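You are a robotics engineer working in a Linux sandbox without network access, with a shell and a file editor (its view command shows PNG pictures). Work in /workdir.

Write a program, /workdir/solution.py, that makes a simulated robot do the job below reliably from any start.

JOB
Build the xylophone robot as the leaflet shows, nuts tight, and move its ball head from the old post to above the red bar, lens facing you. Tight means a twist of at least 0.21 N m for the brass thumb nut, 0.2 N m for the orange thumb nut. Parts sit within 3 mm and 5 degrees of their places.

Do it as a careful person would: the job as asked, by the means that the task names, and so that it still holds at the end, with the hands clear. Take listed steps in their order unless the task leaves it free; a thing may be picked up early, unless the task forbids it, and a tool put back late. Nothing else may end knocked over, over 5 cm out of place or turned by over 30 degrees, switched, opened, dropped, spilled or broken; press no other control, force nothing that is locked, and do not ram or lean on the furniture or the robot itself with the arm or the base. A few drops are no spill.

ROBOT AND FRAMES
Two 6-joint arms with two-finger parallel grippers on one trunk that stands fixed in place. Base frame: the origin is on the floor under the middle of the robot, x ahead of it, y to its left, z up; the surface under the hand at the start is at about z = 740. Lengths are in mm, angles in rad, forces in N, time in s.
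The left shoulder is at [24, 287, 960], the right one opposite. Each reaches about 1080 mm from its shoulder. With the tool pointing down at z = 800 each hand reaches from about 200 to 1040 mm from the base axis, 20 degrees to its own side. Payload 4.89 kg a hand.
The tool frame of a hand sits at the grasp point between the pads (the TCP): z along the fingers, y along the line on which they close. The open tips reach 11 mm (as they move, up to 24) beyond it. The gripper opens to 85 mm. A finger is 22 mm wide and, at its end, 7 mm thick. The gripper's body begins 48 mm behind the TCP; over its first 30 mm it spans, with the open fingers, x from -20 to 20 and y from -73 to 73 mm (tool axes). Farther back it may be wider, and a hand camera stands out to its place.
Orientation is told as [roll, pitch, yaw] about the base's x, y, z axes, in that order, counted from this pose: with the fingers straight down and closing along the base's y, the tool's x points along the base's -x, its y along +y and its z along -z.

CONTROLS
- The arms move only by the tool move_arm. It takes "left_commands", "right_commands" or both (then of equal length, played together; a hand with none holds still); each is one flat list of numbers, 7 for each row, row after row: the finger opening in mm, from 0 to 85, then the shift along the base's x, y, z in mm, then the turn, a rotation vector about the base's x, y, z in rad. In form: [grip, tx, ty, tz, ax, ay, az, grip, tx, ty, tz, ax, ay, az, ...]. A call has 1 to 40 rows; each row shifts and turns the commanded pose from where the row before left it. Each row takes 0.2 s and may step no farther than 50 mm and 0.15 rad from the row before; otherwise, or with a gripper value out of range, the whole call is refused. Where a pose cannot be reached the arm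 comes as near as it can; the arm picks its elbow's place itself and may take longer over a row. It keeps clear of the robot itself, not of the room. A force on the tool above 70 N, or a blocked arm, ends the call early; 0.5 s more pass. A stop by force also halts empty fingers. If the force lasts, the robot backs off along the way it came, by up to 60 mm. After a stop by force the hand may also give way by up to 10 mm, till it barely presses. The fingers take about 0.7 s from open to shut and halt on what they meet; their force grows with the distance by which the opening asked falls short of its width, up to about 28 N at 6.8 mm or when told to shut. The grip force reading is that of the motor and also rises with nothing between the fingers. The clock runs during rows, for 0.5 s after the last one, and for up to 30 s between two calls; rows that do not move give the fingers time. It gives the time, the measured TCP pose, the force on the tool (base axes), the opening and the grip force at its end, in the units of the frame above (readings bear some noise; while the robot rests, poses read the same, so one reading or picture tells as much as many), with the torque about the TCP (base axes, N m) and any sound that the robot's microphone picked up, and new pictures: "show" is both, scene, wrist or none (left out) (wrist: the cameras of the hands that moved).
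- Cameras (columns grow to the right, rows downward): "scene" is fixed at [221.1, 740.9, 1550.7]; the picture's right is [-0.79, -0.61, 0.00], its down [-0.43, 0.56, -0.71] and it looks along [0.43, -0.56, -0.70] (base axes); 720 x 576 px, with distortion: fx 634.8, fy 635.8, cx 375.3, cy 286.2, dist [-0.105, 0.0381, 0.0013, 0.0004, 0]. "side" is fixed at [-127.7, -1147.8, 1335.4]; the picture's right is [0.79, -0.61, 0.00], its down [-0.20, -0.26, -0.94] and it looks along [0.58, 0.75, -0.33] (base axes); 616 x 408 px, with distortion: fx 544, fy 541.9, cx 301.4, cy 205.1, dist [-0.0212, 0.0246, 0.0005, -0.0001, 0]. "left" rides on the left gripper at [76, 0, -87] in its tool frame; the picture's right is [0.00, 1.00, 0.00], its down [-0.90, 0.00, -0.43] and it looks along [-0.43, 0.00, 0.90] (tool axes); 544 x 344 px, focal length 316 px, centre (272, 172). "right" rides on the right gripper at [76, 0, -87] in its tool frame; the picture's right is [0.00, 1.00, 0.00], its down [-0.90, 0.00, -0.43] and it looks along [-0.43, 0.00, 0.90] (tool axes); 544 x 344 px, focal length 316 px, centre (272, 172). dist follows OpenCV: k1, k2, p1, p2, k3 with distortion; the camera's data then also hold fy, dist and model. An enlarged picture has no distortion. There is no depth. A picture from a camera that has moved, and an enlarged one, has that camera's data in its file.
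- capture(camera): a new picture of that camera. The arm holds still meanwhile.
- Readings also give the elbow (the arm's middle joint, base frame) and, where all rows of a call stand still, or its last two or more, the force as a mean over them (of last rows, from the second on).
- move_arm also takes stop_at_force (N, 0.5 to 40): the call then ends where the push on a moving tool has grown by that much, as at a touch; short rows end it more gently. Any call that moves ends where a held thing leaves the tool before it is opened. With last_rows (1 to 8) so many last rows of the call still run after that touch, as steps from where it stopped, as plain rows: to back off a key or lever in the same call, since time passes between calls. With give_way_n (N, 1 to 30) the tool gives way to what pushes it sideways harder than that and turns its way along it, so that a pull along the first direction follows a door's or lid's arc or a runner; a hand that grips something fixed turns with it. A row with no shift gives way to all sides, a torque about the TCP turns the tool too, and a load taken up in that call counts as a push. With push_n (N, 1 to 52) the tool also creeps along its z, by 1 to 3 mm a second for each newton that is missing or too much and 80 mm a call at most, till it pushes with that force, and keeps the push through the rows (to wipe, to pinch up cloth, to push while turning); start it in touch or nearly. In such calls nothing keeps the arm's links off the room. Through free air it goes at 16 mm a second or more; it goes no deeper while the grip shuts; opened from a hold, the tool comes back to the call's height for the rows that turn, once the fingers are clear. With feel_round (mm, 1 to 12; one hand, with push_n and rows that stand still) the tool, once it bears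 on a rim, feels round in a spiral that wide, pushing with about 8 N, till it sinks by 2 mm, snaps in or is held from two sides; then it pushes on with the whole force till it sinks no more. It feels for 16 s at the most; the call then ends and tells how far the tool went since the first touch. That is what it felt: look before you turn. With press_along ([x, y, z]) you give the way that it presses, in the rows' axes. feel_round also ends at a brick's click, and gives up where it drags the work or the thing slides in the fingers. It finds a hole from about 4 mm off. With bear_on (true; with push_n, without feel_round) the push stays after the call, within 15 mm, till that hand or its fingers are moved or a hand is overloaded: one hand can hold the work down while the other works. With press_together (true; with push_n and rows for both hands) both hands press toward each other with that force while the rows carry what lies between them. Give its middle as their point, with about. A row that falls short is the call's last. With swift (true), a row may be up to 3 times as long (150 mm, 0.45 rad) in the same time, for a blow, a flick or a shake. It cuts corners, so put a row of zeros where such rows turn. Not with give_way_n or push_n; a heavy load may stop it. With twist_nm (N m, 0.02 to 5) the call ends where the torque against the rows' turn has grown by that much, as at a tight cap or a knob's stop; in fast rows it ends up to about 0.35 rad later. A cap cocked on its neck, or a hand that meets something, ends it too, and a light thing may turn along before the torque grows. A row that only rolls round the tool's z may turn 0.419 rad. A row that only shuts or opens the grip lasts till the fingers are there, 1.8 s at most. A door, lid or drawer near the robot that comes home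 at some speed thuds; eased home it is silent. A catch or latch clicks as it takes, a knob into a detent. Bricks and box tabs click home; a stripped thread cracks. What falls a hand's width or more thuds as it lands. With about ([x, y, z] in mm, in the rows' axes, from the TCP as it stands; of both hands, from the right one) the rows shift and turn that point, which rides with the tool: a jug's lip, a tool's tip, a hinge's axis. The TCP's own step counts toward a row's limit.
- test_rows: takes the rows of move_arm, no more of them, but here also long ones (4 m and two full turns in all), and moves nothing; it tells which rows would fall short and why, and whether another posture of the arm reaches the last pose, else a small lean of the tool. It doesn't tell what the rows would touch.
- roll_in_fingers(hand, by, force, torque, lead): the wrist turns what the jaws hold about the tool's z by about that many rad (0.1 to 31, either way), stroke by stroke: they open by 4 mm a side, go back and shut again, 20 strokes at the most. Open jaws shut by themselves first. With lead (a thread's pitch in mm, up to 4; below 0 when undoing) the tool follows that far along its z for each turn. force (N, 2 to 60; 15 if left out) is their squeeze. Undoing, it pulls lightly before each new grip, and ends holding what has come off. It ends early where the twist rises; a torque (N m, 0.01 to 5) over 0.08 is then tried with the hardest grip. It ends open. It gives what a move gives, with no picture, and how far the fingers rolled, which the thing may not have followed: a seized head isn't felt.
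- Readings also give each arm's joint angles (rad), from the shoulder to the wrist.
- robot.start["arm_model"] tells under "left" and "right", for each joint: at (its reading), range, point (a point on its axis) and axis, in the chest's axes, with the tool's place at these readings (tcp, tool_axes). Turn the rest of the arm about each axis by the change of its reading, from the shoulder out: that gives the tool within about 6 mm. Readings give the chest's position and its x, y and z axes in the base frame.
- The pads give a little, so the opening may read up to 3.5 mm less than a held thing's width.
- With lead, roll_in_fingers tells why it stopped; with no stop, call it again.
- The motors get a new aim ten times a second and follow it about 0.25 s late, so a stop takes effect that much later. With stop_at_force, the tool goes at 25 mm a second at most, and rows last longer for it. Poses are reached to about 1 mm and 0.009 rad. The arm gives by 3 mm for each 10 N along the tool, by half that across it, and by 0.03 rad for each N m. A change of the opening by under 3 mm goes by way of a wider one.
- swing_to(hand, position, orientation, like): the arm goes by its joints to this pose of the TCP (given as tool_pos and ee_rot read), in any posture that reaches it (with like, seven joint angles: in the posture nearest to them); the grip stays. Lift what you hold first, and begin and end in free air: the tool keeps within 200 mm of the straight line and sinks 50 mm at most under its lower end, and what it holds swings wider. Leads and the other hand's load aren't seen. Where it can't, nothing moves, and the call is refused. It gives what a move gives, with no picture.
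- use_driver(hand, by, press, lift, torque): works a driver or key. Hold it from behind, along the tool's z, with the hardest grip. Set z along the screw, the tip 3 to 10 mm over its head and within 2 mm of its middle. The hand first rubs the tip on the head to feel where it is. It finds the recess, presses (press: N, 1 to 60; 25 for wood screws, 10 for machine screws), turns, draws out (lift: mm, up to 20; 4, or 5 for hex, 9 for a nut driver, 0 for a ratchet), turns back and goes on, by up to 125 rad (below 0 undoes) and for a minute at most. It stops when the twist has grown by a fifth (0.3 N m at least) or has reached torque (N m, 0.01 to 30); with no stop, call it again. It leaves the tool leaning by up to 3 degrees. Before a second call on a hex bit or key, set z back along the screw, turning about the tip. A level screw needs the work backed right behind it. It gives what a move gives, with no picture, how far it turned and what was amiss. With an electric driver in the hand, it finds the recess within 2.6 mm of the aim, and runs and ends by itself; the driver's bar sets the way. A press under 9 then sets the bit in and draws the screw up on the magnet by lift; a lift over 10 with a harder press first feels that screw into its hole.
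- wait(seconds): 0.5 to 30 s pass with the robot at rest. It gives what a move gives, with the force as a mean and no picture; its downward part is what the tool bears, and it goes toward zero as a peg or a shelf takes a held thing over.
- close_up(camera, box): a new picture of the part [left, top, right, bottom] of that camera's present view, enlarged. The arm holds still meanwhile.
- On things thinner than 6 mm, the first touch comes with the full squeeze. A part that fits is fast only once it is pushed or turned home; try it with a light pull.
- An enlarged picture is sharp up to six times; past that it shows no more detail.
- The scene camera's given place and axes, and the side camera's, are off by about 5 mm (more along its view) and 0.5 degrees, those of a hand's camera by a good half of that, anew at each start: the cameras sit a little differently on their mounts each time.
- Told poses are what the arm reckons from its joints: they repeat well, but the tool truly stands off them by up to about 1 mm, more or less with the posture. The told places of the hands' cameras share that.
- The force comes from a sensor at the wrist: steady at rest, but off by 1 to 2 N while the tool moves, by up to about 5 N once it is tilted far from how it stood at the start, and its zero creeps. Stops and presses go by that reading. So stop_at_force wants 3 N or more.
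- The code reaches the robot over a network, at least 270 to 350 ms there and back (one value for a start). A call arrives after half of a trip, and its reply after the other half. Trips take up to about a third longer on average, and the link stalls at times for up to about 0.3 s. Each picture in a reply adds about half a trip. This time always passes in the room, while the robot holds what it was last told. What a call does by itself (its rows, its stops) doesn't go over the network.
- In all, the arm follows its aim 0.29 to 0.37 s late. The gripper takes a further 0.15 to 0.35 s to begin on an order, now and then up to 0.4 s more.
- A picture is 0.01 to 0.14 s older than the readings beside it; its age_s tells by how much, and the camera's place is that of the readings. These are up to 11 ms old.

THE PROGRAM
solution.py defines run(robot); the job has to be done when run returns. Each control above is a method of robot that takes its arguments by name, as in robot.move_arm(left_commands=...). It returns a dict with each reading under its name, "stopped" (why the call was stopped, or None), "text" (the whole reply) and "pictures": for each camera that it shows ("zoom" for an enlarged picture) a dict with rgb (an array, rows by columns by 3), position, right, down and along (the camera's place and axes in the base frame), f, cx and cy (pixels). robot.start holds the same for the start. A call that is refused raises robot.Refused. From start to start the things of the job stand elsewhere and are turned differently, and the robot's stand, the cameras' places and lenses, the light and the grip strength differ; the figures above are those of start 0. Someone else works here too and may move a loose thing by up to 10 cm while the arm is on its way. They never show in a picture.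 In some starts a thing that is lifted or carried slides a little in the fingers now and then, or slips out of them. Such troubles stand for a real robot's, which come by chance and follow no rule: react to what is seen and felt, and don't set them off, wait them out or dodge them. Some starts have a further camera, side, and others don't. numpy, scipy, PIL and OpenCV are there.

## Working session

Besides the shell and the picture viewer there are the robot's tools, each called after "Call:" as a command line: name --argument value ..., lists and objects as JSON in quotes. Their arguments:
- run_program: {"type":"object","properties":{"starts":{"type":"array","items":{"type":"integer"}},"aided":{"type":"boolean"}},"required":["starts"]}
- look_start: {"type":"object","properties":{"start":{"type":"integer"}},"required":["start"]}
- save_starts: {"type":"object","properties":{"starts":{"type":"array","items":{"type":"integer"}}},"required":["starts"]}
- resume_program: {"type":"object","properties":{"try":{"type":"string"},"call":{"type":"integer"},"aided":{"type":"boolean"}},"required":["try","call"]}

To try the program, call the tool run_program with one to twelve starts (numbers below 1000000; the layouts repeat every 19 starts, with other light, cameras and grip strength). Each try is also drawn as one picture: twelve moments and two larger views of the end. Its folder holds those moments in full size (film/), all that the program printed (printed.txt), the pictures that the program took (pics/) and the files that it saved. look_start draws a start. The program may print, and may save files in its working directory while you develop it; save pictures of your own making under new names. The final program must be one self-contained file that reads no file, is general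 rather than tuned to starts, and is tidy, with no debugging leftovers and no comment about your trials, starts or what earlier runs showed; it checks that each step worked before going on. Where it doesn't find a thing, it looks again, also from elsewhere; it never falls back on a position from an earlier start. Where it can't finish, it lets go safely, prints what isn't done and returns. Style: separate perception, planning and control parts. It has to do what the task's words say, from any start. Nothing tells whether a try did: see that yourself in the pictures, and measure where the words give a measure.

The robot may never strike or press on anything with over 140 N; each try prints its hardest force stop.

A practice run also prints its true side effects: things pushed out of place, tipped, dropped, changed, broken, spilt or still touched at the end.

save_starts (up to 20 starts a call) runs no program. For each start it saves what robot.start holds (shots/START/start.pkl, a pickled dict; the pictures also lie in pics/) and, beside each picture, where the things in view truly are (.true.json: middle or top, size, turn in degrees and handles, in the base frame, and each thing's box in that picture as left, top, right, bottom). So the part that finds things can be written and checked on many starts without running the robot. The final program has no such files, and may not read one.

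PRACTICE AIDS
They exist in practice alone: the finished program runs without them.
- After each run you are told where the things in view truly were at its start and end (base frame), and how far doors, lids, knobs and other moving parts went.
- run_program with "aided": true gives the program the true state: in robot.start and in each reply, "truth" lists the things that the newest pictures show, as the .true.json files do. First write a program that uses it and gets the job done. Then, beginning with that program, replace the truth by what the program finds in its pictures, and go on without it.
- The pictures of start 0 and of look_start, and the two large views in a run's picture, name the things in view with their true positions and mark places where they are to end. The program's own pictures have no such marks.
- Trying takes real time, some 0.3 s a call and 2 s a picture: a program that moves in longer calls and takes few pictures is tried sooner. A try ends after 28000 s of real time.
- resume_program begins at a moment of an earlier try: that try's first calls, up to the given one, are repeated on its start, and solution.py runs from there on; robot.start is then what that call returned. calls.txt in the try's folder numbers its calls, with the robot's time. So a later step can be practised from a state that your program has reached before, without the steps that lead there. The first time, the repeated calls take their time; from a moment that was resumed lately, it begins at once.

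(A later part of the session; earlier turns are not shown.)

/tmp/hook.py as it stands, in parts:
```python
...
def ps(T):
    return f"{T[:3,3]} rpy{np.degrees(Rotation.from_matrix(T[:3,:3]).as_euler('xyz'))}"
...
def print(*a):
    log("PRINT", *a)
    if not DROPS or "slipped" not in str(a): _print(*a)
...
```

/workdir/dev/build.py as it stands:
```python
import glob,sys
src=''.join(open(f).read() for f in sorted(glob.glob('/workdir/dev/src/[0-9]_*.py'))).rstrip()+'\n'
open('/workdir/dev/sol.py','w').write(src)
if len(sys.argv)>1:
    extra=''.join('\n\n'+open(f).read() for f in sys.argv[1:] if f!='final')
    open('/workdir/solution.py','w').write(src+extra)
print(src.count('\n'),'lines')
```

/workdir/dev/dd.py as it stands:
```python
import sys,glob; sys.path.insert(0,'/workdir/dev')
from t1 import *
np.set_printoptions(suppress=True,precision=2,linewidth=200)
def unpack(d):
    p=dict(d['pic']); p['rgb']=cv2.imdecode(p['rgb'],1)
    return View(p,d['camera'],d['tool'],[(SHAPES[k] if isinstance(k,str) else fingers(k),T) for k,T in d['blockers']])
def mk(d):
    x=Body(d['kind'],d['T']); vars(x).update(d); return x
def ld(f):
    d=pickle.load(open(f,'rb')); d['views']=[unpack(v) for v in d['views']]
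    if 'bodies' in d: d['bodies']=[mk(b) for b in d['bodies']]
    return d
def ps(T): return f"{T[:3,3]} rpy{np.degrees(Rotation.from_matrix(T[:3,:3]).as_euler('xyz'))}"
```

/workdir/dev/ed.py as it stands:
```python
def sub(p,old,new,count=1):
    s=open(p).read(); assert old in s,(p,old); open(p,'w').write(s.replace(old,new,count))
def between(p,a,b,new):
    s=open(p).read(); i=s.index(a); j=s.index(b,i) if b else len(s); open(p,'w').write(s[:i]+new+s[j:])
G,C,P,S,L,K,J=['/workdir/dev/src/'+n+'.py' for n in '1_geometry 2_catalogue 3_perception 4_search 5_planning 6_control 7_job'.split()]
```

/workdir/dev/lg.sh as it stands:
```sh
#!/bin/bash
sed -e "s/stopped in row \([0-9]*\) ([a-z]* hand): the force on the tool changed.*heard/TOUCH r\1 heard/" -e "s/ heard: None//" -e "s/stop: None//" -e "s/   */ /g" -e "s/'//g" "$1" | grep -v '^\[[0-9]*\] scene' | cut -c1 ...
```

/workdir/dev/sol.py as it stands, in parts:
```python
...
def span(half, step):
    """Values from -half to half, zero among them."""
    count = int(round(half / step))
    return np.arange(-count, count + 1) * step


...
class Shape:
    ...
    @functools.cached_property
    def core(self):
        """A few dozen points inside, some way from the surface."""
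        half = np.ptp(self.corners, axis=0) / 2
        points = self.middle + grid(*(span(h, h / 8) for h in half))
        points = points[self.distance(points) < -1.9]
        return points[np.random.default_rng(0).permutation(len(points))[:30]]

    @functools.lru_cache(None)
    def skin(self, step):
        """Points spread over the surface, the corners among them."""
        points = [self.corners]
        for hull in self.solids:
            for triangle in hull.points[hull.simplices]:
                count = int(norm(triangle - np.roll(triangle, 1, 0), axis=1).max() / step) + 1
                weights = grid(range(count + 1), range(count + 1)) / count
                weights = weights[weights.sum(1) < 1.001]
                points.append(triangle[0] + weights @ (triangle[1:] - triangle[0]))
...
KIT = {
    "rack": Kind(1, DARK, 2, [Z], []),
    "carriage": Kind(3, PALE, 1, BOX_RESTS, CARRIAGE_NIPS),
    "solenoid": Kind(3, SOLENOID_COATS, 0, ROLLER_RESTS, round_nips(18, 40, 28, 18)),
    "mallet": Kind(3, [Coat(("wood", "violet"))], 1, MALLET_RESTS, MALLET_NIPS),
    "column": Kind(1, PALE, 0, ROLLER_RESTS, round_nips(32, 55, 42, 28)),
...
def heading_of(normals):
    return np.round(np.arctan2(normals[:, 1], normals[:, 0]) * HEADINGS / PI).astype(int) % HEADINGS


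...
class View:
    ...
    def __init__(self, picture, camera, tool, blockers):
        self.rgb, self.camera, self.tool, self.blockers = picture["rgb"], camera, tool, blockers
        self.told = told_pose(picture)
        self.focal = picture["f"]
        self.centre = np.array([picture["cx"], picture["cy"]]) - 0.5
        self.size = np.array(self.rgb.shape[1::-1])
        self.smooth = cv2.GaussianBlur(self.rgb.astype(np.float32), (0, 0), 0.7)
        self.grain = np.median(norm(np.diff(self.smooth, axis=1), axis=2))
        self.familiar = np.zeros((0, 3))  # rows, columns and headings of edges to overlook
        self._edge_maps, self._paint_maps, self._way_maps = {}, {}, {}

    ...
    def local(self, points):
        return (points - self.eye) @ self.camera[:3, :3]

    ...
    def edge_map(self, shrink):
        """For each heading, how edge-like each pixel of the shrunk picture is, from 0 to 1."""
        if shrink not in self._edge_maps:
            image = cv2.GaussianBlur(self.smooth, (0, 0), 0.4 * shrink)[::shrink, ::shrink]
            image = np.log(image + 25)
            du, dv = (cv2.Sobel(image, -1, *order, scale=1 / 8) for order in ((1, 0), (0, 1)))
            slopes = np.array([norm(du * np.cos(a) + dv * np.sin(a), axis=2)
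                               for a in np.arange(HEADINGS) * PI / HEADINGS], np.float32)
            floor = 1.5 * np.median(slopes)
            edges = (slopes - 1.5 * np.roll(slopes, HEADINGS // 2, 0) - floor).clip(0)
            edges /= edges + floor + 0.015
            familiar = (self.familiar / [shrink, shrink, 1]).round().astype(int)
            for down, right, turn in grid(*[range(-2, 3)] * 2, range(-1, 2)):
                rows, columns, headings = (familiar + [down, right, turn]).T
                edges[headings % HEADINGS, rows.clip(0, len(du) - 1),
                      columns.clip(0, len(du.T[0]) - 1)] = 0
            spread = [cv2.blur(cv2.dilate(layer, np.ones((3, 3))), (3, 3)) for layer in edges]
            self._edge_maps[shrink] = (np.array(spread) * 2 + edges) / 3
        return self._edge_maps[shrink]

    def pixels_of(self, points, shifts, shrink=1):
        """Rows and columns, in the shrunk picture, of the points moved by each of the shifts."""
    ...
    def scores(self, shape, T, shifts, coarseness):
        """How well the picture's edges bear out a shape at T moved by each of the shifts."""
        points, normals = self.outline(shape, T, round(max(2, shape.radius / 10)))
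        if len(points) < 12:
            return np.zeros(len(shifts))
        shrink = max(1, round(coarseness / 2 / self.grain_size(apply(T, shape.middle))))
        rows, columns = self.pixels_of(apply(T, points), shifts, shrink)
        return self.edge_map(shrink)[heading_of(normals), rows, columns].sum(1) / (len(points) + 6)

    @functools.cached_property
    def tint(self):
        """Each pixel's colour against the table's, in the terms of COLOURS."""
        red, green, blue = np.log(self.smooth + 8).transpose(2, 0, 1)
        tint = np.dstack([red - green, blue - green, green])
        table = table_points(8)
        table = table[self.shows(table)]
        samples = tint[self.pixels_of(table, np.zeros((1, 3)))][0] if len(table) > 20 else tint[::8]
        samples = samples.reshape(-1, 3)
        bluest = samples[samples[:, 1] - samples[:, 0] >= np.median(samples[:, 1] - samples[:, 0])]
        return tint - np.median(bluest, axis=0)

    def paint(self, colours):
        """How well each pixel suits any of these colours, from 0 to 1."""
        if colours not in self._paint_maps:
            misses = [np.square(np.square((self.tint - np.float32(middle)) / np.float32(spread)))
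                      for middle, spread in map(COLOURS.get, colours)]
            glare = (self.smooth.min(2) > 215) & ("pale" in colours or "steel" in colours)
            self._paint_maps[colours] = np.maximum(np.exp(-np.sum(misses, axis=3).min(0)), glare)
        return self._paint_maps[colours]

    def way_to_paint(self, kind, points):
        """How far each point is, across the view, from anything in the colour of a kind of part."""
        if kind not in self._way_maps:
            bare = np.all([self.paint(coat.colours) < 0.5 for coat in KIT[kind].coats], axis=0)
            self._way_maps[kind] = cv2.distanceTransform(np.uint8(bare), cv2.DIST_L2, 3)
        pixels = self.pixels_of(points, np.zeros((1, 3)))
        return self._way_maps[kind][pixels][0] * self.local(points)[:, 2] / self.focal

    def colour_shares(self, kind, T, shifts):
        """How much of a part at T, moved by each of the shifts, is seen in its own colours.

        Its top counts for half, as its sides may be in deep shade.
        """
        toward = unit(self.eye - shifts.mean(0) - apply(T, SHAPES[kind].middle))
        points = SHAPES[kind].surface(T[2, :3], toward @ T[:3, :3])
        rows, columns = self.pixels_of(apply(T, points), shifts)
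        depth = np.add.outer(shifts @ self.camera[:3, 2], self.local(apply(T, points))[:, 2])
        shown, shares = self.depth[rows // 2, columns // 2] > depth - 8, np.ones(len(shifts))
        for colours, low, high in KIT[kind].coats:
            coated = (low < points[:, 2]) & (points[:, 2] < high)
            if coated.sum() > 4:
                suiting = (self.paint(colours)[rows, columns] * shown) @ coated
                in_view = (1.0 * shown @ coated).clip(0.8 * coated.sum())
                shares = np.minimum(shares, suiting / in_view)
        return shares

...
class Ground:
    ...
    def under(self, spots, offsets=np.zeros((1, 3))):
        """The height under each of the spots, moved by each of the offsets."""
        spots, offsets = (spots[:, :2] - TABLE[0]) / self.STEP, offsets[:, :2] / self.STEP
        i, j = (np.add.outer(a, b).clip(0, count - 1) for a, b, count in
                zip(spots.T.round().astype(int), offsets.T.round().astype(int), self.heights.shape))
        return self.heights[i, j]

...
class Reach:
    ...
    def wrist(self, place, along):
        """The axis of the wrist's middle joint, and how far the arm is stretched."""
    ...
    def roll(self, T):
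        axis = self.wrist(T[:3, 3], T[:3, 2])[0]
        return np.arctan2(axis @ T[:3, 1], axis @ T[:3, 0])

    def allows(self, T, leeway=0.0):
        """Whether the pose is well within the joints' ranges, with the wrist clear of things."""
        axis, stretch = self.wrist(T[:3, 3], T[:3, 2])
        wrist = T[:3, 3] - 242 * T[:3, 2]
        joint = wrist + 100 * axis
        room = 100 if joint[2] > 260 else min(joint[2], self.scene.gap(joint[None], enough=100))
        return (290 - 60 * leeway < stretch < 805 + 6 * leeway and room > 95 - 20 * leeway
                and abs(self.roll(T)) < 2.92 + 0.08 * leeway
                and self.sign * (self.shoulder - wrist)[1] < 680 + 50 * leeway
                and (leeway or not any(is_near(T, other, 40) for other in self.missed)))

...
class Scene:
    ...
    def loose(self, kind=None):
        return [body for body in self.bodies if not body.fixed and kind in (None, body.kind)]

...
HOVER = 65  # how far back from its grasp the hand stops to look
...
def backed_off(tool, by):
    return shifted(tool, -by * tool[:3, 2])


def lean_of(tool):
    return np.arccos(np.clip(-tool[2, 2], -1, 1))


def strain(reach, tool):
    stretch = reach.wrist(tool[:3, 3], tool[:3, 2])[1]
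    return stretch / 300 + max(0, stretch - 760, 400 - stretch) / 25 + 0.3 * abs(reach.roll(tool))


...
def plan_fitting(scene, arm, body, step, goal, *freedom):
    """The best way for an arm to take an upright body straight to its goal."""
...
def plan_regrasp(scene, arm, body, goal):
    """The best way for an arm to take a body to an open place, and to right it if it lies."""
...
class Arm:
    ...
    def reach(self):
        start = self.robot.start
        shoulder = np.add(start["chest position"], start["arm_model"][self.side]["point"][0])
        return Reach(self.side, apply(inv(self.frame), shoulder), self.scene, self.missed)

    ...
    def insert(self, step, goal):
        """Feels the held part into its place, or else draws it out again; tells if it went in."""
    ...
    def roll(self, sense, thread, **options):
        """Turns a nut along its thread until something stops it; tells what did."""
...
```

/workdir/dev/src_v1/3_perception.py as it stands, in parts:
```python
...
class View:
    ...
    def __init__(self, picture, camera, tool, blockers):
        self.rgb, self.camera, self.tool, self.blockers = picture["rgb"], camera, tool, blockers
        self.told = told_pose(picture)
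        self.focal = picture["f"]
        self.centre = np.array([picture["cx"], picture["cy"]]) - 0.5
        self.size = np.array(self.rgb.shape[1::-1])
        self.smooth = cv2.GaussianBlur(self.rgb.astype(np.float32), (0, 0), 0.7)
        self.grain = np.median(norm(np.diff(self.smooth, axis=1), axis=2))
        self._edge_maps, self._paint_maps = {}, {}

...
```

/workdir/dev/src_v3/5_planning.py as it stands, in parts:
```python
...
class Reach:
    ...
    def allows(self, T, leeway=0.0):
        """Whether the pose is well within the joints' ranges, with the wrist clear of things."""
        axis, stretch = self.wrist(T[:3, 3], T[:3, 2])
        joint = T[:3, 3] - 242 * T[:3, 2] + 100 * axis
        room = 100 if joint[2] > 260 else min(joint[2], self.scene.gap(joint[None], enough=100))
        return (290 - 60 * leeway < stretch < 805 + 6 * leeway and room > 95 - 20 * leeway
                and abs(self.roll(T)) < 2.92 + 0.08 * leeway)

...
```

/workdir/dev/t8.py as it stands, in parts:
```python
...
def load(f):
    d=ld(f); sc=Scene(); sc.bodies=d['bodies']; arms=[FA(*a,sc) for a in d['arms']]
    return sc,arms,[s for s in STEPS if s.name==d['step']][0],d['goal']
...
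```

Call:
run_program --starts '[38,41,42,44,46,47,49,50,51,54,57,58]'

```text
start 38: the simulator could not run this start; take another

start 41: the simulator could not run this start; take another

start 42: the program ran to its end; ended at 1091 s after 362 calls; force stops 0; side effects: none; picture: runs/026_start42/film.png
truly, at the start (base frame, mm): neck column middle [784.0, -261.0, 767.0], turned 136.0 degrees; lower neck link middle [728.0, -381.0, 758.0], turned 0.0 degrees; upper neck link middle [759.0, -324.0, 758.0], turned -175.0 degrees; head collar middle [902.0, -396.0, 746.0], turned -12.0 degrees; ball head middle [790.0, -171.0, 832.0], turned 180.0 degrees; striker carriage middle [846.0, 224.0, 755.0], turned -174.0 degrees; striker solenoid middle [838.0, 153.0, 760.0], turned 87.0 degrees; striker mallet middle [580.0, 235.0, 757.0], turned -78.0 degrees; striker carriage middle [855.0, 347.0, 755.0], turned -88.0 degrees; striker solenoid middle [591.0, 433.0, 760.0], turned -129.0 degrees; striker mallet middle [568.0, 296.0, 757.0], turned -78.0 degrees; striker carriage middle [753.0, 385.0, 755.0], turned -174.0 degrees; striker solenoid middle [701.0, 434.0, 760.0], turned 40.0 degrees; striker mallet middle [555.0, 357.0, 757.0], turned -78.0 degrees; brass thumb nut middle [1001.0, -371.0, 747.0], turned 163.0 degrees; orange thumb nut middle [497.0, -245.0, 747.0], turned 77.0 degrees
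truly, at the end (base frame, mm): neck column middle [786.0, -66.0, 807.0], turned 127.0 degrees; lower neck link middle [756.0, -96.0, 853.0], turned -136.0 degrees; upper neck link middle [696.0, -96.0, 865.0], turned 134.0 degrees; head collar middle [667.0, -65.0, 865.0], turned 6.0 degrees; ball head middle [665.0, -65.0, 897.0], turned -90.0 degrees; striker carriage middle [789.0, 165.0, 795.0], turned -90.0 degrees; striker solenoid middle [806.0, 165.0, 815.0], turned 82.0 degrees; striker mallet middle [726.0, 165.0, 801.0], turned -90.0 degrees; striker carriage middle [789.0, 33.0, 795.0], turned -90.0 degrees; striker solenoid middle [806.0, 33.0, 815.0], turned -144.0 degrees; striker mallet middle [726.0, 99.0, 801.0], turned -90.0 degrees; striker carriage middle [789.0, 99.0, 795.0], turned -90.0 degrees; striker solenoid middle [805.0, 99.0, 815.0], turned 40.0 degrees; striker mallet middle [726.0, 33.0, 801.0], turned -90.0 degrees; brass thumb nut middle [786.0, -66.0, 854.0], turned 157.0 degrees; orange thumb nut middle [726.0, -126.0, 866.0], turned 111.0 degrees
the xylophone robot is built

start 44: the simulator could not run this start; take another

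start 46: the program ran to its end; ended at 1042 s after 353 calls; force stops 0; side effects: none; picture: runs/026_start46/film.png
truly, at the start (base frame, mm): neck column middle [582.0, -221.0, 767.0], turned 166.0 degrees; lower neck link middle [886.0, -543.0, 758.0], turned -33.0 degrees; upper neck link middle [715.0, -449.0, 758.0], turned -176.0 degrees; head collar middle [665.0, -390.0, 746.0], turned -76.0 degrees; ball head middle [790.0, -271.0, 832.0], turned 180.0 degrees; striker carriage middle [742.0, 341.0, 755.0], turned 4.0 degrees; striker solenoid middle [505.0, 72.0, 760.0], turned -49.0 degrees; striker mallet middle [677.0, 135.0, 757.0], turned -93.0 degrees; striker carriage middle [872.0, 391.0, 755.0], turned 17.0 degrees; striker solenoid middle [797.0, 386.0, 760.0], turned -23.0 degrees; striker mallet middle [680.0, 197.0, 757.0], turned -93.0 degrees; striker carriage middle [902.0, 196.0, 755.0], turned 81.0 degrees; striker solenoid middle [594.0, 308.0, 760.0], turned -64.0 degrees; striker mallet middle [683.0, 259.0, 757.0], turned -93.0 degrees; brass thumb nut middle [640.0, -548.0, 747.0], turned -93.0 degrees; orange thumb nut middle [457.0, -214.0, 747.0], turned 114.0 degrees
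truly, at the end (base frame, mm): neck column middle [787.0, -167.0, 807.0], turned 165.0 degrees; lower neck link middle [756.0, -196.0, 853.0], turned -135.0 degrees; upper neck link middle [696.0, -196.0, 865.0], turned 134.0 degrees; head collar middle [667.0, -166.0, 865.0], turned -47.0 degrees; ball head middle [665.0, -165.0, 897.0], turned -90.0 degrees; striker carriage middle [789.0, -67.0, 795.0], turned -90.0 degrees; striker solenoid middle [805.0, -67.0, 815.0], turned -44.0 degrees; striker mallet middle [726.0, -67.0, 801.0], turned -90.0 degrees; striker carriage middle [789.0, -1.0, 795.0], turned -90.0 degrees; striker solenoid middle [805.0, 65.0, 815.0], turned -26.0 degrees; striker mallet middle [726.0, 64.0, 801.0], turned -90.0 degrees; striker carriage middle [789.0, 65.0, 795.0], turned -90.0 degrees; striker solenoid middle [805.0, 0.0, 815.0], turned -78.0 degrees; striker mallet middle [726.0, -1.0, 801.0], turned -90.0 degrees; brass thumb nut middle [786.0, -166.0, 854.0], turned -162.0 degrees; orange thumb nut middle [726.0, -226.0, 866.0], turned 136.0 degrees
the xylophone robot is built

start 47: the simulator could not run this start; take another

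start 49: the simulator could not run this start; take another

start 50: the program ran to its end; ended at 1029 s after 342 calls; force stops 0; side effects: none; picture: runs/026_start50/film.png
truly, at the start (base frame, mm): neck column middle [791.0, -295.0, 767.0], turned 150.0 degrees; lower neck link middle [680.0, -334.0, 758.0], turned -171.0 degrees; upper neck link middle [526.0, -311.0, 758.0], turned -46.0 degrees; head collar middle [629.0, -414.0, 746.0], turned 60.0 degrees; ball head middle [740.0, -221.0, 832.0], turned 180.0 degrees; striker carriage middle [716.0, 488.0, 755.0], turned -15.0 degrees; striker solenoid middle [870.0, 393.0, 760.0], turned -170.0 degrees; striker mallet middle [521.0, 213.0, 757.0], turned -88.0 degrees; striker carriage middle [717.0, 261.0, 755.0], turned 47.0 degrees; striker solenoid middle [816.0, 379.0, 760.0], turned 58.0 degrees; striker mallet middle [519.0, 275.0, 757.0], turned -88.0 degrees; striker carriage middle [584.0, 476.0, 755.0], turned 3.0 degrees; striker solenoid middle [435.0, 55.0, 760.0], turned -13.0 degrees; striker mallet middle [517.0, 337.0, 757.0], turned -88.0 degrees; brass thumb nut middle [883.0, -348.0, 747.0], turned -147.0 degrees; orange thumb nut middle [801.0, -547.0, 747.0], turned 123.0 degrees
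truly, at the end (base frame, mm): neck column middle [736.0, -116.0, 807.0], turned 174.0 degrees; lower neck link middle [706.0, -146.0, 853.0], turned -136.0 degrees; upper neck link middle [646.0, -145.0, 865.0], turned 134.0 degrees; head collar middle [617.0, -115.0, 865.0], turned 90.0 degrees; ball head middle [615.0, -115.0, 897.0], turned -90.0 degrees; striker carriage middle [739.0, 49.0, 795.0], turned -90.0 degrees; striker solenoid middle [756.0, 115.0, 815.0], turned -169.0 degrees; striker mallet middle [676.0, -17.0, 801.0], turned -90.0 degrees; striker carriage middle [739.0, 115.0, 795.0], turned -90.0 degrees; striker solenoid middle [755.0, 49.0, 815.0], turned 58.0 degrees; striker mallet middle [676.0, 49.0, 801.0], turned -90.0 degrees; striker carriage middle [739.0, -17.0, 795.0], turned -90.0 degrees; striker solenoid middle [756.0, -17.0, 815.0], turned -27.0 degrees; striker mallet middle [676.0, 115.0, 801.0], turned -90.0 degrees; brass thumb nut middle [736.0, -116.0, 854.0], turned 149.0 degrees; orange thumb nut middle [675.0, -176.0, 866.0], turned 141.0 degrees
the xylophone robot is built

start 51: the simulator could not run this start; take another

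start 54: the simulator could not run this start; take another

start 57: the program ran to its end; ended at 1154 s after 376 calls; force stops 0; side effects: none; picture: runs/026_start57/film.png
truly, at the start (base frame, mm): neck column middle [796.0, -100.0, 767.0], turned 95.0 degrees; lower neck link middle [724.0, -340.0, 758.0], turned -100.0 degrees; upper neck link middle [468.0, -219.0, 758.0], turned 35.0 degrees; head collar middle [854.0, -477.0, 746.0], turned -106.0 degrees; ball head middle [740.0, -221.0, 832.0], turned 180.0 degrees; striker carriage middle [885.0, 444.0, 755.0], turned 137.0 degrees; striker solenoid middle [791.0, 102.0, 760.0], turned 140.0 degrees; striker mallet middle [647.0, 214.0, 757.0], turned -92.0 degrees; striker carriage middle [367.0, 315.0, 755.0], turned 115.0 degrees; striker solenoid middle [760.0, 174.0, 760.0], turned -57.0 degrees; striker mallet middle [649.0, 276.0, 757.0], turned -92.0 degrees; striker carriage middle [678.0, 402.0, 755.0], turned -73.0 degrees; striker solenoid middle [749.0, 269.0, 760.0], turned 153.0 degrees; striker mallet middle [652.0, 338.0, 757.0], turned -92.0 degrees; brass thumb nut middle [627.0, -420.0, 747.0], turned -157.0 degrees; orange thumb nut middle [699.0, -509.0, 747.0], turned -49.0 degrees
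truly, at the end (base frame, mm): neck column middle [735.0, -116.0, 807.0], turned 112.0 degrees; lower neck link middle [706.0, -146.0, 853.0], turned -135.0 degrees; upper neck link middle [646.0, -146.0, 865.0], turned 134.0 degrees; ball head middle [615.0, -116.0, 897.0], turned -90.0 degrees; striker carriage middle [739.0, 49.0, 795.0], turned -90.0 degrees; striker solenoid middle [755.0, 114.0, 815.0], turned 127.0 degrees; striker mallet middle [676.0, -17.0, 801.0], turned -91.0 degrees; striker carriage middle [739.0, 115.0, 795.0], turned -90.0 degrees; striker solenoid middle [755.0, 49.0, 815.0], turned -8.0 degrees; striker mallet middle [676.0, 114.0, 801.0], turned -90.0 degrees; striker carriage middle [739.0, -17.0, 795.0], turned -90.0 degrees; striker solenoid middle [755.0, -17.0, 815.0], turned 140.0 degrees; striker mallet middle [676.0, 50.0, 801.0], turned -91.0 degrees; brass thumb nut middle [736.0, -116.0, 854.0], turned 144.0 degrees; orange thumb nut middle [676.0, -176.0, 866.0], turned -26.0 degrees
the arm fell short of where it was to go
the arm fell short of where it was to go
the upper link slipped out of the fingers
the xylophone robot is built

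start 58: the program ran to its end; ended at 1025 s after 348 calls; force stops 0; side effects: none; picture: runs/026_start58/film.png
truly, at the start (base frame, mm): neck column middle [631.0, -362.0, 767.0], turned 71.0 degrees; lower neck link middle [967.0, -272.0, 758.0], turned -139.0 degrees; upper neck link middle [684.0, -516.0, 758.0], turned -156.0 degrees; head collar middle [773.0, -291.0, 746.0], turned 120.0 degrees; ball head middle [790.0, -171.0, 832.0], turned 180.0 degrees; striker carriage middle [977.0, 382.0, 755.0], turned 110.0 degrees; striker solenoid middle [543.0, 194.0, 760.0], turned 18.0 degrees; striker mallet middle [656.0, 297.0, 757.0], turned -99.0 degrees; striker carriage middle [868.0, 373.0, 755.0], turned -172.0 degrees; striker solenoid middle [498.0, 305.0, 760.0], turned 140.0 degrees; striker mallet middle [665.0, 358.0, 757.0], turned -99.0 degrees; striker carriage middle [835.0, 491.0, 755.0], turned 102.0 degrees; striker solenoid middle [793.0, 239.0, 760.0], turned 131.0 degrees; striker mallet middle [674.0, 420.0, 757.0], turned -99.0 degrees; brass thumb nut middle [710.0, -262.0, 747.0], turned -131.0 degrees; orange thumb nut middle [632.0, -309.0, 747.0], turned -69.0 degrees
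truly, at the end (base frame, mm): neck column middle [787.0, -66.0, 807.0], turned 83.0 degrees; lower neck link middle [756.0, -96.0, 853.0], turned -136.0 degrees; upper neck link middle [696.0, -96.0, 865.0], turned 134.0 degrees; head collar middle [667.0, -64.0, 865.0], turned 135.0 degrees; ball head middle [666.0, -65.0, 897.0], turned -90.0 degrees; striker carriage middle [789.0, 165.0, 795.0], turned -90.0 degrees; striker solenoid middle [805.0, 99.0, 815.0], turned 19.0 degrees; striker mallet middle [726.0, 33.0, 801.0], turned -90.0 degrees; striker carriage middle [789.0, 33.0, 795.0], turned -90.0 degrees; striker solenoid middle [806.0, 164.0, 815.0], turned 156.0 degrees; striker mallet middle [726.0, 99.0, 801.0], turned -91.0 degrees; striker carriage middle [789.0, 99.0, 795.0], turned -90.0 degrees; striker solenoid middle [805.0, 33.0, 815.0], turned 119.0 degrees; striker mallet middle [726.0, 165.0, 801.0], turned -91.0 degrees; brass thumb nut middle [786.0, -66.0, 854.0], turned -175.0 degrees; orange thumb nut middle [726.0, -126.0, 866.0], turned -30.0 degrees
the xylophone robot is built
```

```bash
cd /workdir; ls -d runs/026*; for s in 38 41 44; do ls runs/026_start$s 2>/dev/null | head -5; done; free -m; grep END runs/026*/log.txt; dev/lg.sh runs/026_start57/log.txt 220 | grep -n -B6 -A6 'PRINT the arm fell' | head -60
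```

```text
runs/026_start38
runs/026_start41
runs/026_start42
runs/026_start44
runs/026_start46
runs/026_start47
runs/026_start49
runs/026_start50
runs/026_start51
runs/026_start54
runs/026_start57
runs/026_start58
d_0046_review.pkl
log.txt
pics
printed.txt
solution.py
d_0046_review.pkl
log.txt
pics
printed.txt
solution.py
d_0046_review.pkl
log.txt
pics
printed.txt
solution.py
               total        used        free      shared  buff/cache   available
Mem:            3984         381        3407          13         427        3602
Swap:              0           0           0
runs/026_start42/log.txt:[362] END cpu 170
runs/026_start46/log.txt:[353] END cpu 141
runs/026_start50/log.txt:[342] END cpu 133
runs/026_start57/log.txt:[376] END cpu 187
runs/026_start58/log.txt:[348] END cpu 138
21-[73] move_arm left {stop_at_force: 4} t 143.0 pos [738.6, 48.6, 812.5] F [-0.5, -0.3, 0.2] w 28.0 stop: TOUCH r4
22-[74] fit_in_hand carriage sup 0.96 seen 332 d [-0.2 -0.02 0.05] [-0.09 -0.24 -0.11]
23-[74] inserted True off [ 0.74 0.39 -0.01] rpy[ 0.02 -0.24 0.14] F [-0.5 -0.3 0.2]
24-[78] fit_in_place carriage sup 0.98 seen 361 d [0.32 0.21 0.54] rpy[0. 0. 0.19]
25-[78] STEP carriage 3 cpu 99 t 148.6
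26-[78] plan regrasp right cost 12.9 lean 0.60 -> [-380. 360. 0.] rpy[ 0. 0. -90.] cpu 2
27:[80] PRINT the arm fell short of where it was to go
28-[80] plan regrasp right cost 14.1 lean 0.60 -> [-380. 360. 0.] rpy[0. 0. 0.] cpu 1
29:[81] PRINT the arm fell short of where it was to go
30-[81] plan regrasp right cost 15.0 lean 0.30 -> [-380. 360. 0.] rpy[ 0. 0. 135.] cpu 1
31-[83] plan regrasp right cost 14.4 lean 0.30 -> [-380. 360. 0.] rpy[ 0. 0. 135.] cpu 1
32-[83] take right carriage [-366.52 431.97 0. ] rpy[ 0. 0. -154.04] sure 0.69 cost 6.7 w 61 open 75 lean 0.30
33-[85] move_arm right {stop_at_force: 5} t 177.2 pos [368.0, 312.7, 768.8] F [-0.5, 0.9, 0.5] w 74.9 
34-[87] held [ 7.44 0. 27.82] rpy[-162.58 -0.16 90.15] w 61.1
35-[87] set_down [-380. 360. 0.] rpy[ 0. 0. 135.]
```

```bash
cd /workdir; for s in 38 41 44 47 49 51 54; do echo "== $s"; tail -2 runs/026_start$s/log.txt | cut -c1-150; cat runs/026_start$s/printed.txt | tail -3; ls -la --time-style=full-iso runs/026_start$s | awk '{print $5,$7,$9}' | tail -5| tr '\n' ';'; echo; done; dmesg 2>/dev/null | tail -5; grep STEP runs/026_start57/log.txt | head -3; grep STEP runs/026_start42/log.txt | head -3
```

```text
== 38
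[14]    calibrate sup 0.85
[36]    calibrate sup 0.81
2369377 05:11:31.119981996 d_0046_review.pkl;54 05:11:03.491983237 log.txt;4096 05:11:14.868527603 pics;0 05:10:00.215986079 printed.txt;104050 05:09:59.698012037 solution.py;
== 41
[14]    calibrate sup 0.90
[36]    calibrate sup 0.75
2426403 05:10:25.871984927 d_0046_review.pkl;54 05:10:03.199985945 log.txt;4096 05:10:15.864776097 pics;0 05:09:09.302613363 printed.txt;104050 05:09:08.780167169 solution.py;
== 44
[14]    calibrate sup 0.86
[36]    calibrate sup 0.73
2048735 05:10:27.547984851 d_0046_review.pkl;54 05:10:04.394925344 log.txt;4096 05:10:16.306042797 pics;0 05:09:08.942003742 printed.txt;104050 05:09:08.404097946 solution.py;
== 47
[14]    calibrate sup 0.87
[36]    calibrate sup 0.88
2596559 05:10:24.495984988 d_0046_review.pkl;54 05:10:03.195985945 log.txt;4096 05:10:15.304670503 pics;0 05:09:09.464535739 printed.txt;104050 05:09:08.929765499 solution.py;
== 49
[14]    calibrate sup 0.84
[36]    calibrate sup 0.87
2263840 05:10:23.663985026 d_0046_review.pkl;54 05:10:02.619985971 log.txt;4096 05:10:15.206041005 pics;0 05:09:09.070397454 printed.txt;104050 05:09:08.533132561 solution.py;
== 51
[14]    calibrate sup 0.89
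[36]    calibrate sup 0.81
2488402 05:10:55.531983595 d_0046_review.pkl;54 05:10:30.795984705 log.txt;4096 05:10:42.320644333 pics;0 05:09:31.414293937 printed.txt;104050 05:09:30.864983177 solution.py;
== 54
[14]    calibrate sup 0.82
[36]    calibrate sup 0.89
2615185 05:11:18.799982550 d_0046_review.pkl;54 05:10:54.651983634 log.txt;4096 05:11:06.754585982 pics;0 05:09:57.400913953 printed.txt;104050 05:09:56.901050061 solution.py;
[46] STEP carriage 1 cpu 96 t 81.2
[62] STEP carriage 2 cpu 98 t 113.3
[78] STEP carriage 3 cpu 99 t 148.6
[46] STEP carriage 1 cpu 97 t 80.7
[64] STEP carriage 2 cpu 100 t 119.1
[82] STEP carriage 3 cpu 102 t 156.7
```

```bash
cd /workdir/dev; python3 - <<'E'
from ed import *
sub(P,'''self._edge_maps, self._paint_maps, self._way_maps = {}, {}, {}''','''self._edge_maps, self._paint_maps = {}, {}''')
sub(P,'''how edge-like each pixel of the shrunk picture is, from 0 to 1."""''','''how edge-like each pixel of the shrunk picture is, as a byte."""''')
sub(P,'''self._edge_maps[shrink] = (np.array(spread) * 2 + edges) / 3''','''self._edge_maps[shrink] = as_bytes((np.array(spread) * 2 + edges) / 3)''')
sub(P,'''        return self.edge_map(shrink)[heading_of(normals), rows, columns].sum(1) / (len(points) + 6)
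''','''        edges = self.edge_map(shrink)[heading_of(normals), rows, columns]
        return edges.sum(1) / 255 / (len(points) + 6)
''')
sub(P,'''        return tint - np.median(bluest, axis=0)''','''        return np.float16(tint - np.median(bluest, axis=0))''')
sub(P,'''"""How well each pixel suits any of these colours, from 0 to 1."""''','''"""How well each pixel suits any of these colours, as a byte."""''')
sub(P,'''            self._paint_maps[colours] = np.maximum(np.exp(-np.sum(misses, axis=3).min(0)), glare)
''','''            suiting = np.exp(-np.sum(misses, axis=3).min(0))
            self._paint_maps[colours] = as_bytes(np.maximum(suiting, glare))
''')
between(P,'        if kind not in self._way_maps:','    def colour_shares','''        bare = np.all([self.paint(coat.colours) < 128 for coat in KIT[kind].coats], axis=0)
        ways = cv2.distanceTransform(np.uint8(bare), cv2.DIST_L2, 3)
        pixels = self.pixels_of(points, np.zeros((1, 3)))
        return ways[pixels][0] * self.local(points)[:, 2] / self.focal

''')
sub(P,'''suiting = (self.paint(colours)[rows, columns] * shown) @ coated''','''suiting = (self.paint(colours)[rows, columns] * shown) @ np.float32(coated / 255)''')
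sub(P,'''@functools.lru_cache(None)
def table_points''','''def as_bytes(shares):
    return np.uint8(255 * shares + 0.5)


@functools.lru_cache(None)
def table_points''')
sub('t10.py',"'_edge_maps _paint_maps _way_maps'","'_edge_maps'")
E
python3 build.py; python3 t10.py ../runs/026_start38/d_0046_review.pkl | cut -c1-600 | grep -v nix; cat t7.py; ls -S ../runs/02*/d_*spot.pkl | head -30
```

```text
2025 lines
import [92, 92]
loaded [129, 129] 9
done [264, 225] cpu 17.549222989 wall 16.858585834503174 19
{'rgb': (548, dtype('uint8')), 'smooth': (2193, dtype('float32')), 'depth': (182, dtype('float32')), 'tint': (1096, dtype('float16'))}
_edge_maps {1: (1462, 'uint8')}
         5442277 function calls (5437214 primitive calls) in 16.858 seconds

   Ordered by: internal time
   List reduced from 285 to 14 due to restriction <14>

   ncalls  tottime  percall  cumtime  percall filename:lineno(function)
     2827    2.439    0.001    4.954    0.002 /workdir/dev/sol.py:717(colour_shares)
   216735    1.580    0.000    1.580    0.000 {method 'reduce' of 'numpy.ufunc' objects}
    58924    1.352    0.000    1.352    0.000 {method 'outer' of 'numpy.ufunc' objects}
      824    0.757    0.001   12.152    0.015 /workdir/dev/sol.py:937(candidates)
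    17293    0.682    0.000    1.069    0.000 /workdir/dev/sol.py:212(hides)
    18699    0.668    0.000    2.719    0.000 /workdir/dev/sol.py:669(pixels_of)
   125824    0.574    0.000    0.609    0.000 /workdir/dev/sol.py:590(local)
    59337    0.510    0.000    0.761    0.000 /workdir/dev/sol.py:593(project)
    18472    0.471    0.000    1.349    0.000 /workdir/dev/sol.py:626(shows)
    15775    0.374    0.000    6.434    0.000 /workdir/dev/sol.py:678(scores)
    17293    0.336    0.000    2.831    0.000 /workdir/dev/sol.py:227(outline)
    46602    0.334    0.000    0.334    0.000 {method 'reduceat' of 'numpy.ufunc' objects}


[('xylophone', [-72.0, 67.0, 59.5], 1.0), ('head', [4.3, -104.8, 91.0], 1.0), ('leaflet', [213.9, 65.0, 129.0], 1.0), ('carriage', [-369.3, 430.0, 15.5], np.float64(0.89)), ('orange nut', [-36.9, -392.8, 7.5], np.float64(0.87)), ('brass nut', [-108.9, -304.0, 7.5], np.float64(0.86)), ('mallet', [-86.7, 391.7, 17.0], np.float64(0.83)), ('mallet', [-84.6, 453.7, 17.0], np.float64(0.81)), ('collar', [117.7, -360.3, 6.0], np.float64(0.81)), ('mallet', [-89.6, 329.6, 17.0], np.float64(0.81)), ('carriage', [-58.7, 517.7, 15.5], np.float64(0.8)), ('upper link', [-267.9, -103.5, 18.5], np.float64(0.79
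import sys; sys.path.insert(0,'/workdir/dev')
from dd import *
mode=sys.argv[1]
for f in [g for a in sys.argv[2:] for g in sorted(glob.glob(a))]:
    d=ld(f); sc=Scene(); sc.bodies=d['bodies']; spots=table_points(3) if d['spots'] is None else d['spots']
    if mode!='all' and len(spots)<1000: continue
    rests=ways_to_lie(d['kind'])
    if mode=='level': rests=[r for r in rests if abs(r[1][2,:3]).max()>0.999]
    t=time.time(); r=find_fallen(sc,rests,d['views'],spots)
    print(f[5:-9],d['kind'],len(spots),f"{time.time()-t:.0f}s"," | ".join(f"{x.sureness:.2f} {np.round(x.middle)} up {x.T[2,:3].round(1)}" for x in r[:3]),flush=True)
../runs/021_start5/d_0346_spot.pkl
../runs/021_start5/d_0230_spot.pkl
../runs/021_start5/d_0460_spot.pkl
../runs/021_start5/d_0268_spot.pkl
../runs/021_start5/d_0498_spot.pkl
../runs/021_start5/d_0384_spot.pkl
../runs/020_start1/d_0573_spot.pkl
../runs/020_start1/d_0580_spot.pkl
../runs/021_start5/d_0422_spot.pkl
../runs/021_start5/d_0306_spot.pkl
../runs/021_start5/d_0538_spot.pkl
../runs/020_start2/d_0337_spot.pkl
../runs/020_start2/d_0144_spot.pkl
../runs/020_start12/d_0202_spot.pkl
../runs/025_start21/d_0304_spot.pkl
../runs/025_start33/d_0180_spot.pkl
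../runs/020_start1/d_0511_spot.pkl
../runs/021_start5/d_0211_spot.pkl
../runs/021_start2/d_0462_spot.pkl
../runs/020_start1/d_0554_spot.pkl
../runs/021_start12/d_0351_spot.pkl
../runs/021_start2/d_0313_spot.pkl
../runs/020_start2/d_0312_spot.pkl
../runs/020_start12/d_0183_spot.pkl
../runs/020_start2/d_0125_spot.pkl
../runs/021_start2/d_0449_spot.pkl
../runs/021_start5/d_0163_spot.pkl
../runs/020_start1/d_0586_spot.pkl
../runs/021_start2/d_0365_spot.pkl
../runs/021_start2/d_0387_spot.pkl
```

```bash
cd /workdir/dev; cat t8.py; ls ../runs/026_start57/d_*plan.pkl ../runs/026_start57/d_*spot.pkl; sed -n '/^80\|^81/p' ../runs/026_start57/calls.txt | cut -c1-300; grep -n -A14 'upper link slipped' ../runs/026_start57/log.txt | cut -c1-170; python3 -c "
import pickle; d=pickle.load(open('../runs/020_start2/d_0144_spot.pkl','rb')); print(d['kind'],len(d['views']))"
```

```text
import sys; sys.path.insert(0,'/workdir/dev')
from dd import *
class FA:
    def __init__(s,side,F,tool,sc):
        s.side=side; s.reach=Reach(side,apply(inv(F),np.array([60,420 if side=='left' else -420,960.])),sc,[]); s.tool=tool
def load(f):
    d=ld(f); sc=Scene(); sc.bodies=d['bodies']; arms=[FA(*a,sc) for a in d['arms']]
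    return sc,arms,[s for s in STEPS if s.name==d['step']][0],d['goal']
if __name__=='__main__':
  for f in [g for a in sys.argv[1:] for g in sorted(glob.glob(a))]:
    sc,arms,st,goal=load(f); t=time.time(); p=plan_step(sc,arms,st,goal)
    print(f[5:],st.name,[(ps(b.T),b.askew) for b in sc.loose(st.kind)],'->',None if p is None else f"{p.arm.side} final {p.is_final} cost {p.cost:.1f} w {p.grasp.width} lean {lean_of(p.grasp.tool):.2f} at {(inv(p.body.T)@p.grasp.tool)[:3,3]} goal {ps(p.goal)}",f'{time.time()-t:.0f}s',flush=True)
../runs/026_start57/d_0078_plan.pkl
../runs/026_start57/d_0080_plan.pkl
../runs/026_start57/d_0081_plan.pkl
../runs/026_start57/d_0083_plan.pkl
../runs/026_start57/d_0289_spot.pkl
../runs/026_start57/d_0295_spot.pkl
80 162.9 s move_arm
81 165.4 s move_arm
166:[282] PRINT the upper link slipped out of the fingers
167-[282]  search ('upper link', 0.4) [-256.05  -99.06  100.59]
168-[289]    spot upper link 8 117480 cpu 8 0.83 [-247.  -75.   18.] up [0. 0. 1.]
169-[295]    spot upper link 92 586 cpu 24 0.84 [-247.  -75.   18.] up [0. 0. 1.]
170-[297]  take right upper link [-272.46 -108.62    0.  ] rpy[ 0.    0.   53.21] sure 0.66 cost 4.4 w 28 open 42 lean 0.00
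171-[299]    move_arm right {'stop_at_force': 5} t 844.5 pos [466.7, -222.3, 766.5] F [-0.6, -0.2, 0.8] w 41.9 stop: None heard: None
172-[301]   held [-5.1  -0.   27.56] rpy[179.88  -0.11   0.37] w 28.0
173-[303]    register [-0.65  0.18  0.24]
174-[303]    remeasure lower link [-0.65  0.44  0.  ] rpy[ 0.    0.   -0.08]
175-[304]    fit_in_hand upper link sup 0.94 seen 285 d [ 0.02 -0.05 -0.06] [-0.2   0.7   0.01]
176-[304]  insert goal [-59.31 -59.76 106.1 ] rpy[  0.   0. 135.] base [ 676.98 -177.51  845.7 ]
177-[306]    move_arm right {'stop_at_force': 4} t 859.3 pos [672.7, -172.4, 873.7] F [-0.7, -0.6, 0.8] w 28.0 stop: stopped in row 8 (right hand): the force on the tool 
178-[307]    fit_in_hand upper link sup 0.94 seen 272 d [ 0.04 -0.06 -0.17] [0.04 0.09 0.1 ]
179-[307]   inserted True off [ 0.45 -0.03  0.71] rpy[ 0.13 -0.04  0.27] F [-0.7 -0.6  0.8]
180-[311]    fit_in_place upper link sup 0.95 seen 311 d [-0.04  0.29  0.56] rpy[ 0.    0.   -0.12]
carriage 9
```

```bash
cd /workdir/dev; cat > /tmp/q.py <<'E'
import sys; sys.path.insert(0,'/workdir/dev')
from t8 import *
sc,arms,st,goal=load('../runs/026_start57/d_0078_plan.pkl')
b=sc.loose('carriage')[0]; print(ps(b.T))
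import pickle
m=pickle.load(open('../runs/026_start57/ck_78.pkl','rb'))['model']; print(m['left']['point'][0], m['right']['point'][0], m['left']['range'])
for a in arms:
    print(a.side,a.reach.shoulder, a.reach.wrist(b.middle+15*Z,-Z))
    for fr in ((),(span(0.3,0.15),span(5,5))):
        p=plan_fitting(sc,a,b,st,goal,*fr); print(' fit',p and (p.cost,p.grasp.cost))
    p=plan_regrasp(sc,a,b,goal); print(' regrasp',p and (p.cost,p.grasp.cost,lean_of(p.grasp.tool),ps(p.goal), ps(p.grasp.tool)))
    if p:
        for T in (p.grasp.tool,backed_off(p.grasp.tool,HOVER)): print('   cross',a.reach.sign*(a.reach.shoulder-(T[:3,3]-242*T[:3,2]))[1], a.reach.wrist(T[:3,3],T[:3,2])[1], T[:3,3]-242*T[:3,2])
E
python3 /tmp/q.py; grep -n 'plan\|fell' ../runs/*/log.txt | grep -B1 'fell short' | cut -c1-170 | head -30
```

```text
[-369.24  430.6     0.  ] rpy[   0.      0.   -154.55]
[60.0, 420.0, 0.0] [60.0, -420.0, 0.0] [[-2.96706, 2.96706], [-1.65806, 1.95477], [0.0, 0.0], [0.03491, 2.86234], [-1.15192, 4.76475], [-2.96706, 2.96706], [-3.05433, 3.05433]]
left [-677.65  534.81  219.43] (array([-1.  , -0.09,  0.  ]), np.float64(204.14579490317468))
 fit None
 fit None
 regrasp (np.float64(13.993722591418589), np.float64(5.403279369466888), np.float64(0.9), '[-260.  360.    0.] rpy[ 0.  0. 90.]', '[-359.28  435.34   31.44] rpy[-180.    -51.57 -154.55]')
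   cross 17.993028810702867 410.4545967178795 [-188.11  516.82  181.87]
   cross -3.89055880621504 462.99781884216856 [-142.14  538.7   222.28]
right [-677.89 -299.83  220.45] (array([-0.54, -0.84,  0.  ]), np.float64(683.71127088419))
 fit None
 fit None
 regrasp (np.float64(12.89148976262883), np.float64(4.849909550041957), np.float64(0.6000000000000001), '[-380.  360.    0.] rpy[  0.   0. -90.]', '[-374.39  428.15   33.89] rpy[-180.     34.38 -154.55]')
   cross 669.2463420405711 593.0237292366028 [-497.77  369.42  233.63]
   cross 653.4720811452704 568.1460751915224 [-530.91  353.64  287.27]
../runs/026_start57/log.txt:27:[78]    plan regrasp right cost 12.9 lean 0.60 -> [-380.  360.    0.] rpy[  0.   0. -90.] cpu 2
../runs/026_start57/log.txt:28:[80] PRINT the arm fell short of where it was to go
../runs/026_start57/log.txt:29:[80]    plan regrasp right cost 14.1 lean 0.60 -> [-380.  360.    0.] rpy[0. 0. 0.] cpu 1
../runs/026_start57/log.txt:30:[81] PRINT the arm fell short of where it was to go
```

```bash
cd /workdir/dev; python3 - <<'E'
from ed import *
sub(L,'''    def allows(self, T, leeway=0.0):''','''    def crossing(self, T):
        """How far the wrist is from the shoulder, toward the robot's other side."""
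        return self.sign * (self.shoulder - T[:3, 3] + 242 * T[:3, 2])[1]

    def allows(self, T, leeway=0.0):''')
sub(L,'''        wrist = T[:3, 3] - 242 * T[:3, 2]
        joint = wrist + 100 * axis
''','''        joint = T[:3, 3] - 242 * T[:3, 2] + 100 * axis
''')
sub(L,'''                and abs(self.roll(T)) < 2.92 + 0.08 * leeway
                and self.sign * (self.shoulder - wrist)[1] < 680 + 50 * leeway
''','''                and abs(self.roll(T)) < 2.92 + 0.08 * leeway
                and self.crossing(T) < 680 + 50 * leeway
''')
sub(L,'''    return stretch / 300 + max(0, stretch - 760, 400 - stretch) / 25 + 0.3 * abs(reach.roll(tool))
''','''    excess = max(0, stretch - 760, 400 - stretch, reach.crossing(tool) - 590)
    return stretch / 300 + excess / 25 + 0.3 * abs(reach.roll(tool))
''')
sub(S,'''        i, j = (np.add.outer(a, b).clip(0, count - 1) for a, b, count in
                zip(spots.T.round().astype(int), offsets.T.round().astype(int), self.heights.shape))
''','''        i, j = (np.add.outer(a, b).clip(0, count - 1) for a, b, count in
                zip(np.int16(spots.T.round()), np.int16(offsets.T.round()), self.heights.shape))
''')
E
python3 build.py; python3 /tmp/q.py | cut -c1-200; export OMP_NUM_THREADS=1; (timeout 500 python3 t11.py ../runs/025_start26/d_0093_spot.pkl ../runs/026_start57/d_*spot.pkl ../runs/025_start33/d_0180_spot.pkl > /tmp/o1 &) ; cd ..; timeout 500 python3 dev/t2.py | cut -c1-330; cat /tmp/o1
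```

```text
2029 lines
[-369.24  430.6     0.  ] rpy[   0.      0.   -154.55]
[60.0, 420.0, 0.0] [60.0, -420.0, 0.0] [[-2.96706, 2.96706], [-1.65806, 1.95477], [0.0, 0.0], [0.03491, 2.86234], [-1.15192, 4.76475], [-2.96706, 2.96706], [-3.05433, 3.05433]]
left [-677.65  534.81  219.43] (array([-1.  , -0.09,  0.  ]), np.float64(204.14579490317468))
 fit None
 fit None
 regrasp (np.float64(13.993722591418589), np.float64(5.403279369466888), np.float64(0.9), '[-260.  360.    0.] rpy[ 0.  0. 90.]', '[-359.28  435.34   31.44] rpy[-180.    -51.57 -154.55]')
   cross 17.993028810702867 410.4545967178795 [-188.11  516.82  181.87]
   cross -3.89055880621504 462.99781884216856 [-142.14  538.7   222.28]
right [-677.89 -299.83  220.45] (array([-0.54, -0.84,  0.  ]), np.float64(683.71127088419))
 fit None
 fit None
 regrasp (np.float64(16.06134344425167), np.float64(8.019763231664797), np.float64(0.6000000000000001), '[-380.  360.    0.] rpy[  0.   0. -90.]', '[-374.39  428.15   33.89] rpy[-180.     34.38 -154.5
   cross 669.2463420405711 593.0237292366028 [-497.77  369.42  233.63]
   cross 653.4720811452704 568.1460751915224 [-530.91  353.64  287.27]
0 0.2 15.3s leaflet [118.  64.] 0.0 0.84 weakest [(0.74, 'column'), (0.75, 'solenoid'), (0.76, 'mallet')] maxerr 1.6 ['FALSE solenoid [-61. 463.] 0.35', 'FALSE collar [ 35. 276.] 0.34'] MISSED []
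11 0.2 15.5s leaflet [123.  85.] 0.01 0.74 weakest [(0.74, 'upper link'), (0.77, 'column'), (0.78, 'solenoid')] maxerr 2.0 ['FALSE solenoid [-55. 467.] 0.38', 'FALSE solenoid [-61. 406.] 0.36', 'FALSE solenoid [-42. 468.] 0.35'] MISSED []
14 0.2 16.2s leaflet [109.  86.] -0.06 0.81 weakest [(0.59, 'column'), (0.6, 'upper link'), (0.61, 'collar')] maxerr 2.1 ['FALSE solenoid [-91. 455.] 0.37', 'FALSE solenoid [-96. 430.] 0.33'] MISSED []
15 0.2 14.0s leaflet [ 90. -56.] 0.1 0.85 weakest [(0.67, 'rack'), (0.69, 'mallet'), (0.7, 'mallet')] maxerr 1.7 ['FALSE carriage [72. 75.] 0.47', 'FALSE mallet [183. 178.] 0.41', 'FALSE column [ 59. 125.] 0.39', 'FALSE carriage [ 101. -236.] 0.35', 'FALSE mallet [108. 174.] 0.34', 'FALSE carriage [ 77. -21.] 0.34'] MISSED []
17 0.2 16.9s leaflet [106.  52.] -0.07 0.8 weakest [(0.75, 'mallet'), (0.79, 'carriage'), (0.79, 'solenoid')] maxerr 1.4 ['FALSE collar [ 58. 212.] 0.35'] MISSED []
3 0.2 14.0s leaflet [120.  51.] 0.01 0.69 weakest [(0.72, 'column'), (0.73, 'brass nut'), (0.75, 'solenoid')] maxerr 2.0 ['FALSE solenoid [-124.  289.] 0.44', 'FALSE solenoid [-110.  435.] 0.43', 'FALSE solenoid [-123.  352.] 0.37', 'FALSE lower link [109. 205.] 0.36', 'FALSE solenoid [-130.  317.] 0.35'] MISSED []
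4 0.2 16.2s leaflet [99. 82.] 0.02 0.72 weakest [(0.74, 'solenoid'), (0.77, 'rack'), (0.78, 'carriage')] maxerr 1.8 ['FALSE carriage [ 86. 242.] 0.41', 'FALSE collar [ 87. 281.] 0.36'] MISSED []
5 0.2 16.6s leaflet [121.  28.] -0.01 0.82 weakest [(0.71, 'solenoid'), (0.74, 'carriage'), (0.75, 'column')] maxerr 2.1 ['FALSE solenoid [-133.  424.] 0.36', 'FALSE solenoid [-145.  303.] 0.35'] MISSED []
6 0.2 16.3s leaflet [107.  85.] -0.02 0.7 weakest [(0.7, 'column'), (0.75, 'carriage'), (0.75, 'mallet')] maxerr 3.1 ['FALSE solenoid [-98. 443.] 0.38', 'FALSE solenoid [-96. 419.] 0.36', 'FALSE collar [83. 13.] 0.36', 'FALSE mallet [177. 304.] 0.33'] MISSED []
9 0.2 18.5s leaflet [118.  65.] -0.0 0.8 weakest [(0.7, 'solenoid'), (0.72, 'solenoid'), (0.74, 'rack')] maxerr 2.3 ['FALSE solenoid [-118.  321.] 0.38', 'FALSE solenoid [-79. 457.] 0.37', 'FALSE solenoid [-101.  400.] 0.35'] MISSED []
025_start26/d_0093 carriage 3 6 117480 20s [217, 207] 0.65 [-163.  564.   16.] | 0.49 [ 97. 218.  30.]
026_start57/d_0289 upper link 3 8 117480 7s [241, 204] 0.83 [-247.  -75.   18.]
026_start57/d_0295 upper link 3 92 586 20s [241, 204] 0.84 [-247.  -75.   18.]
025_start33/d_0180 mallet 9 19 117480 20s [278, 228] 0.76 [-128.  434.   18.]
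```

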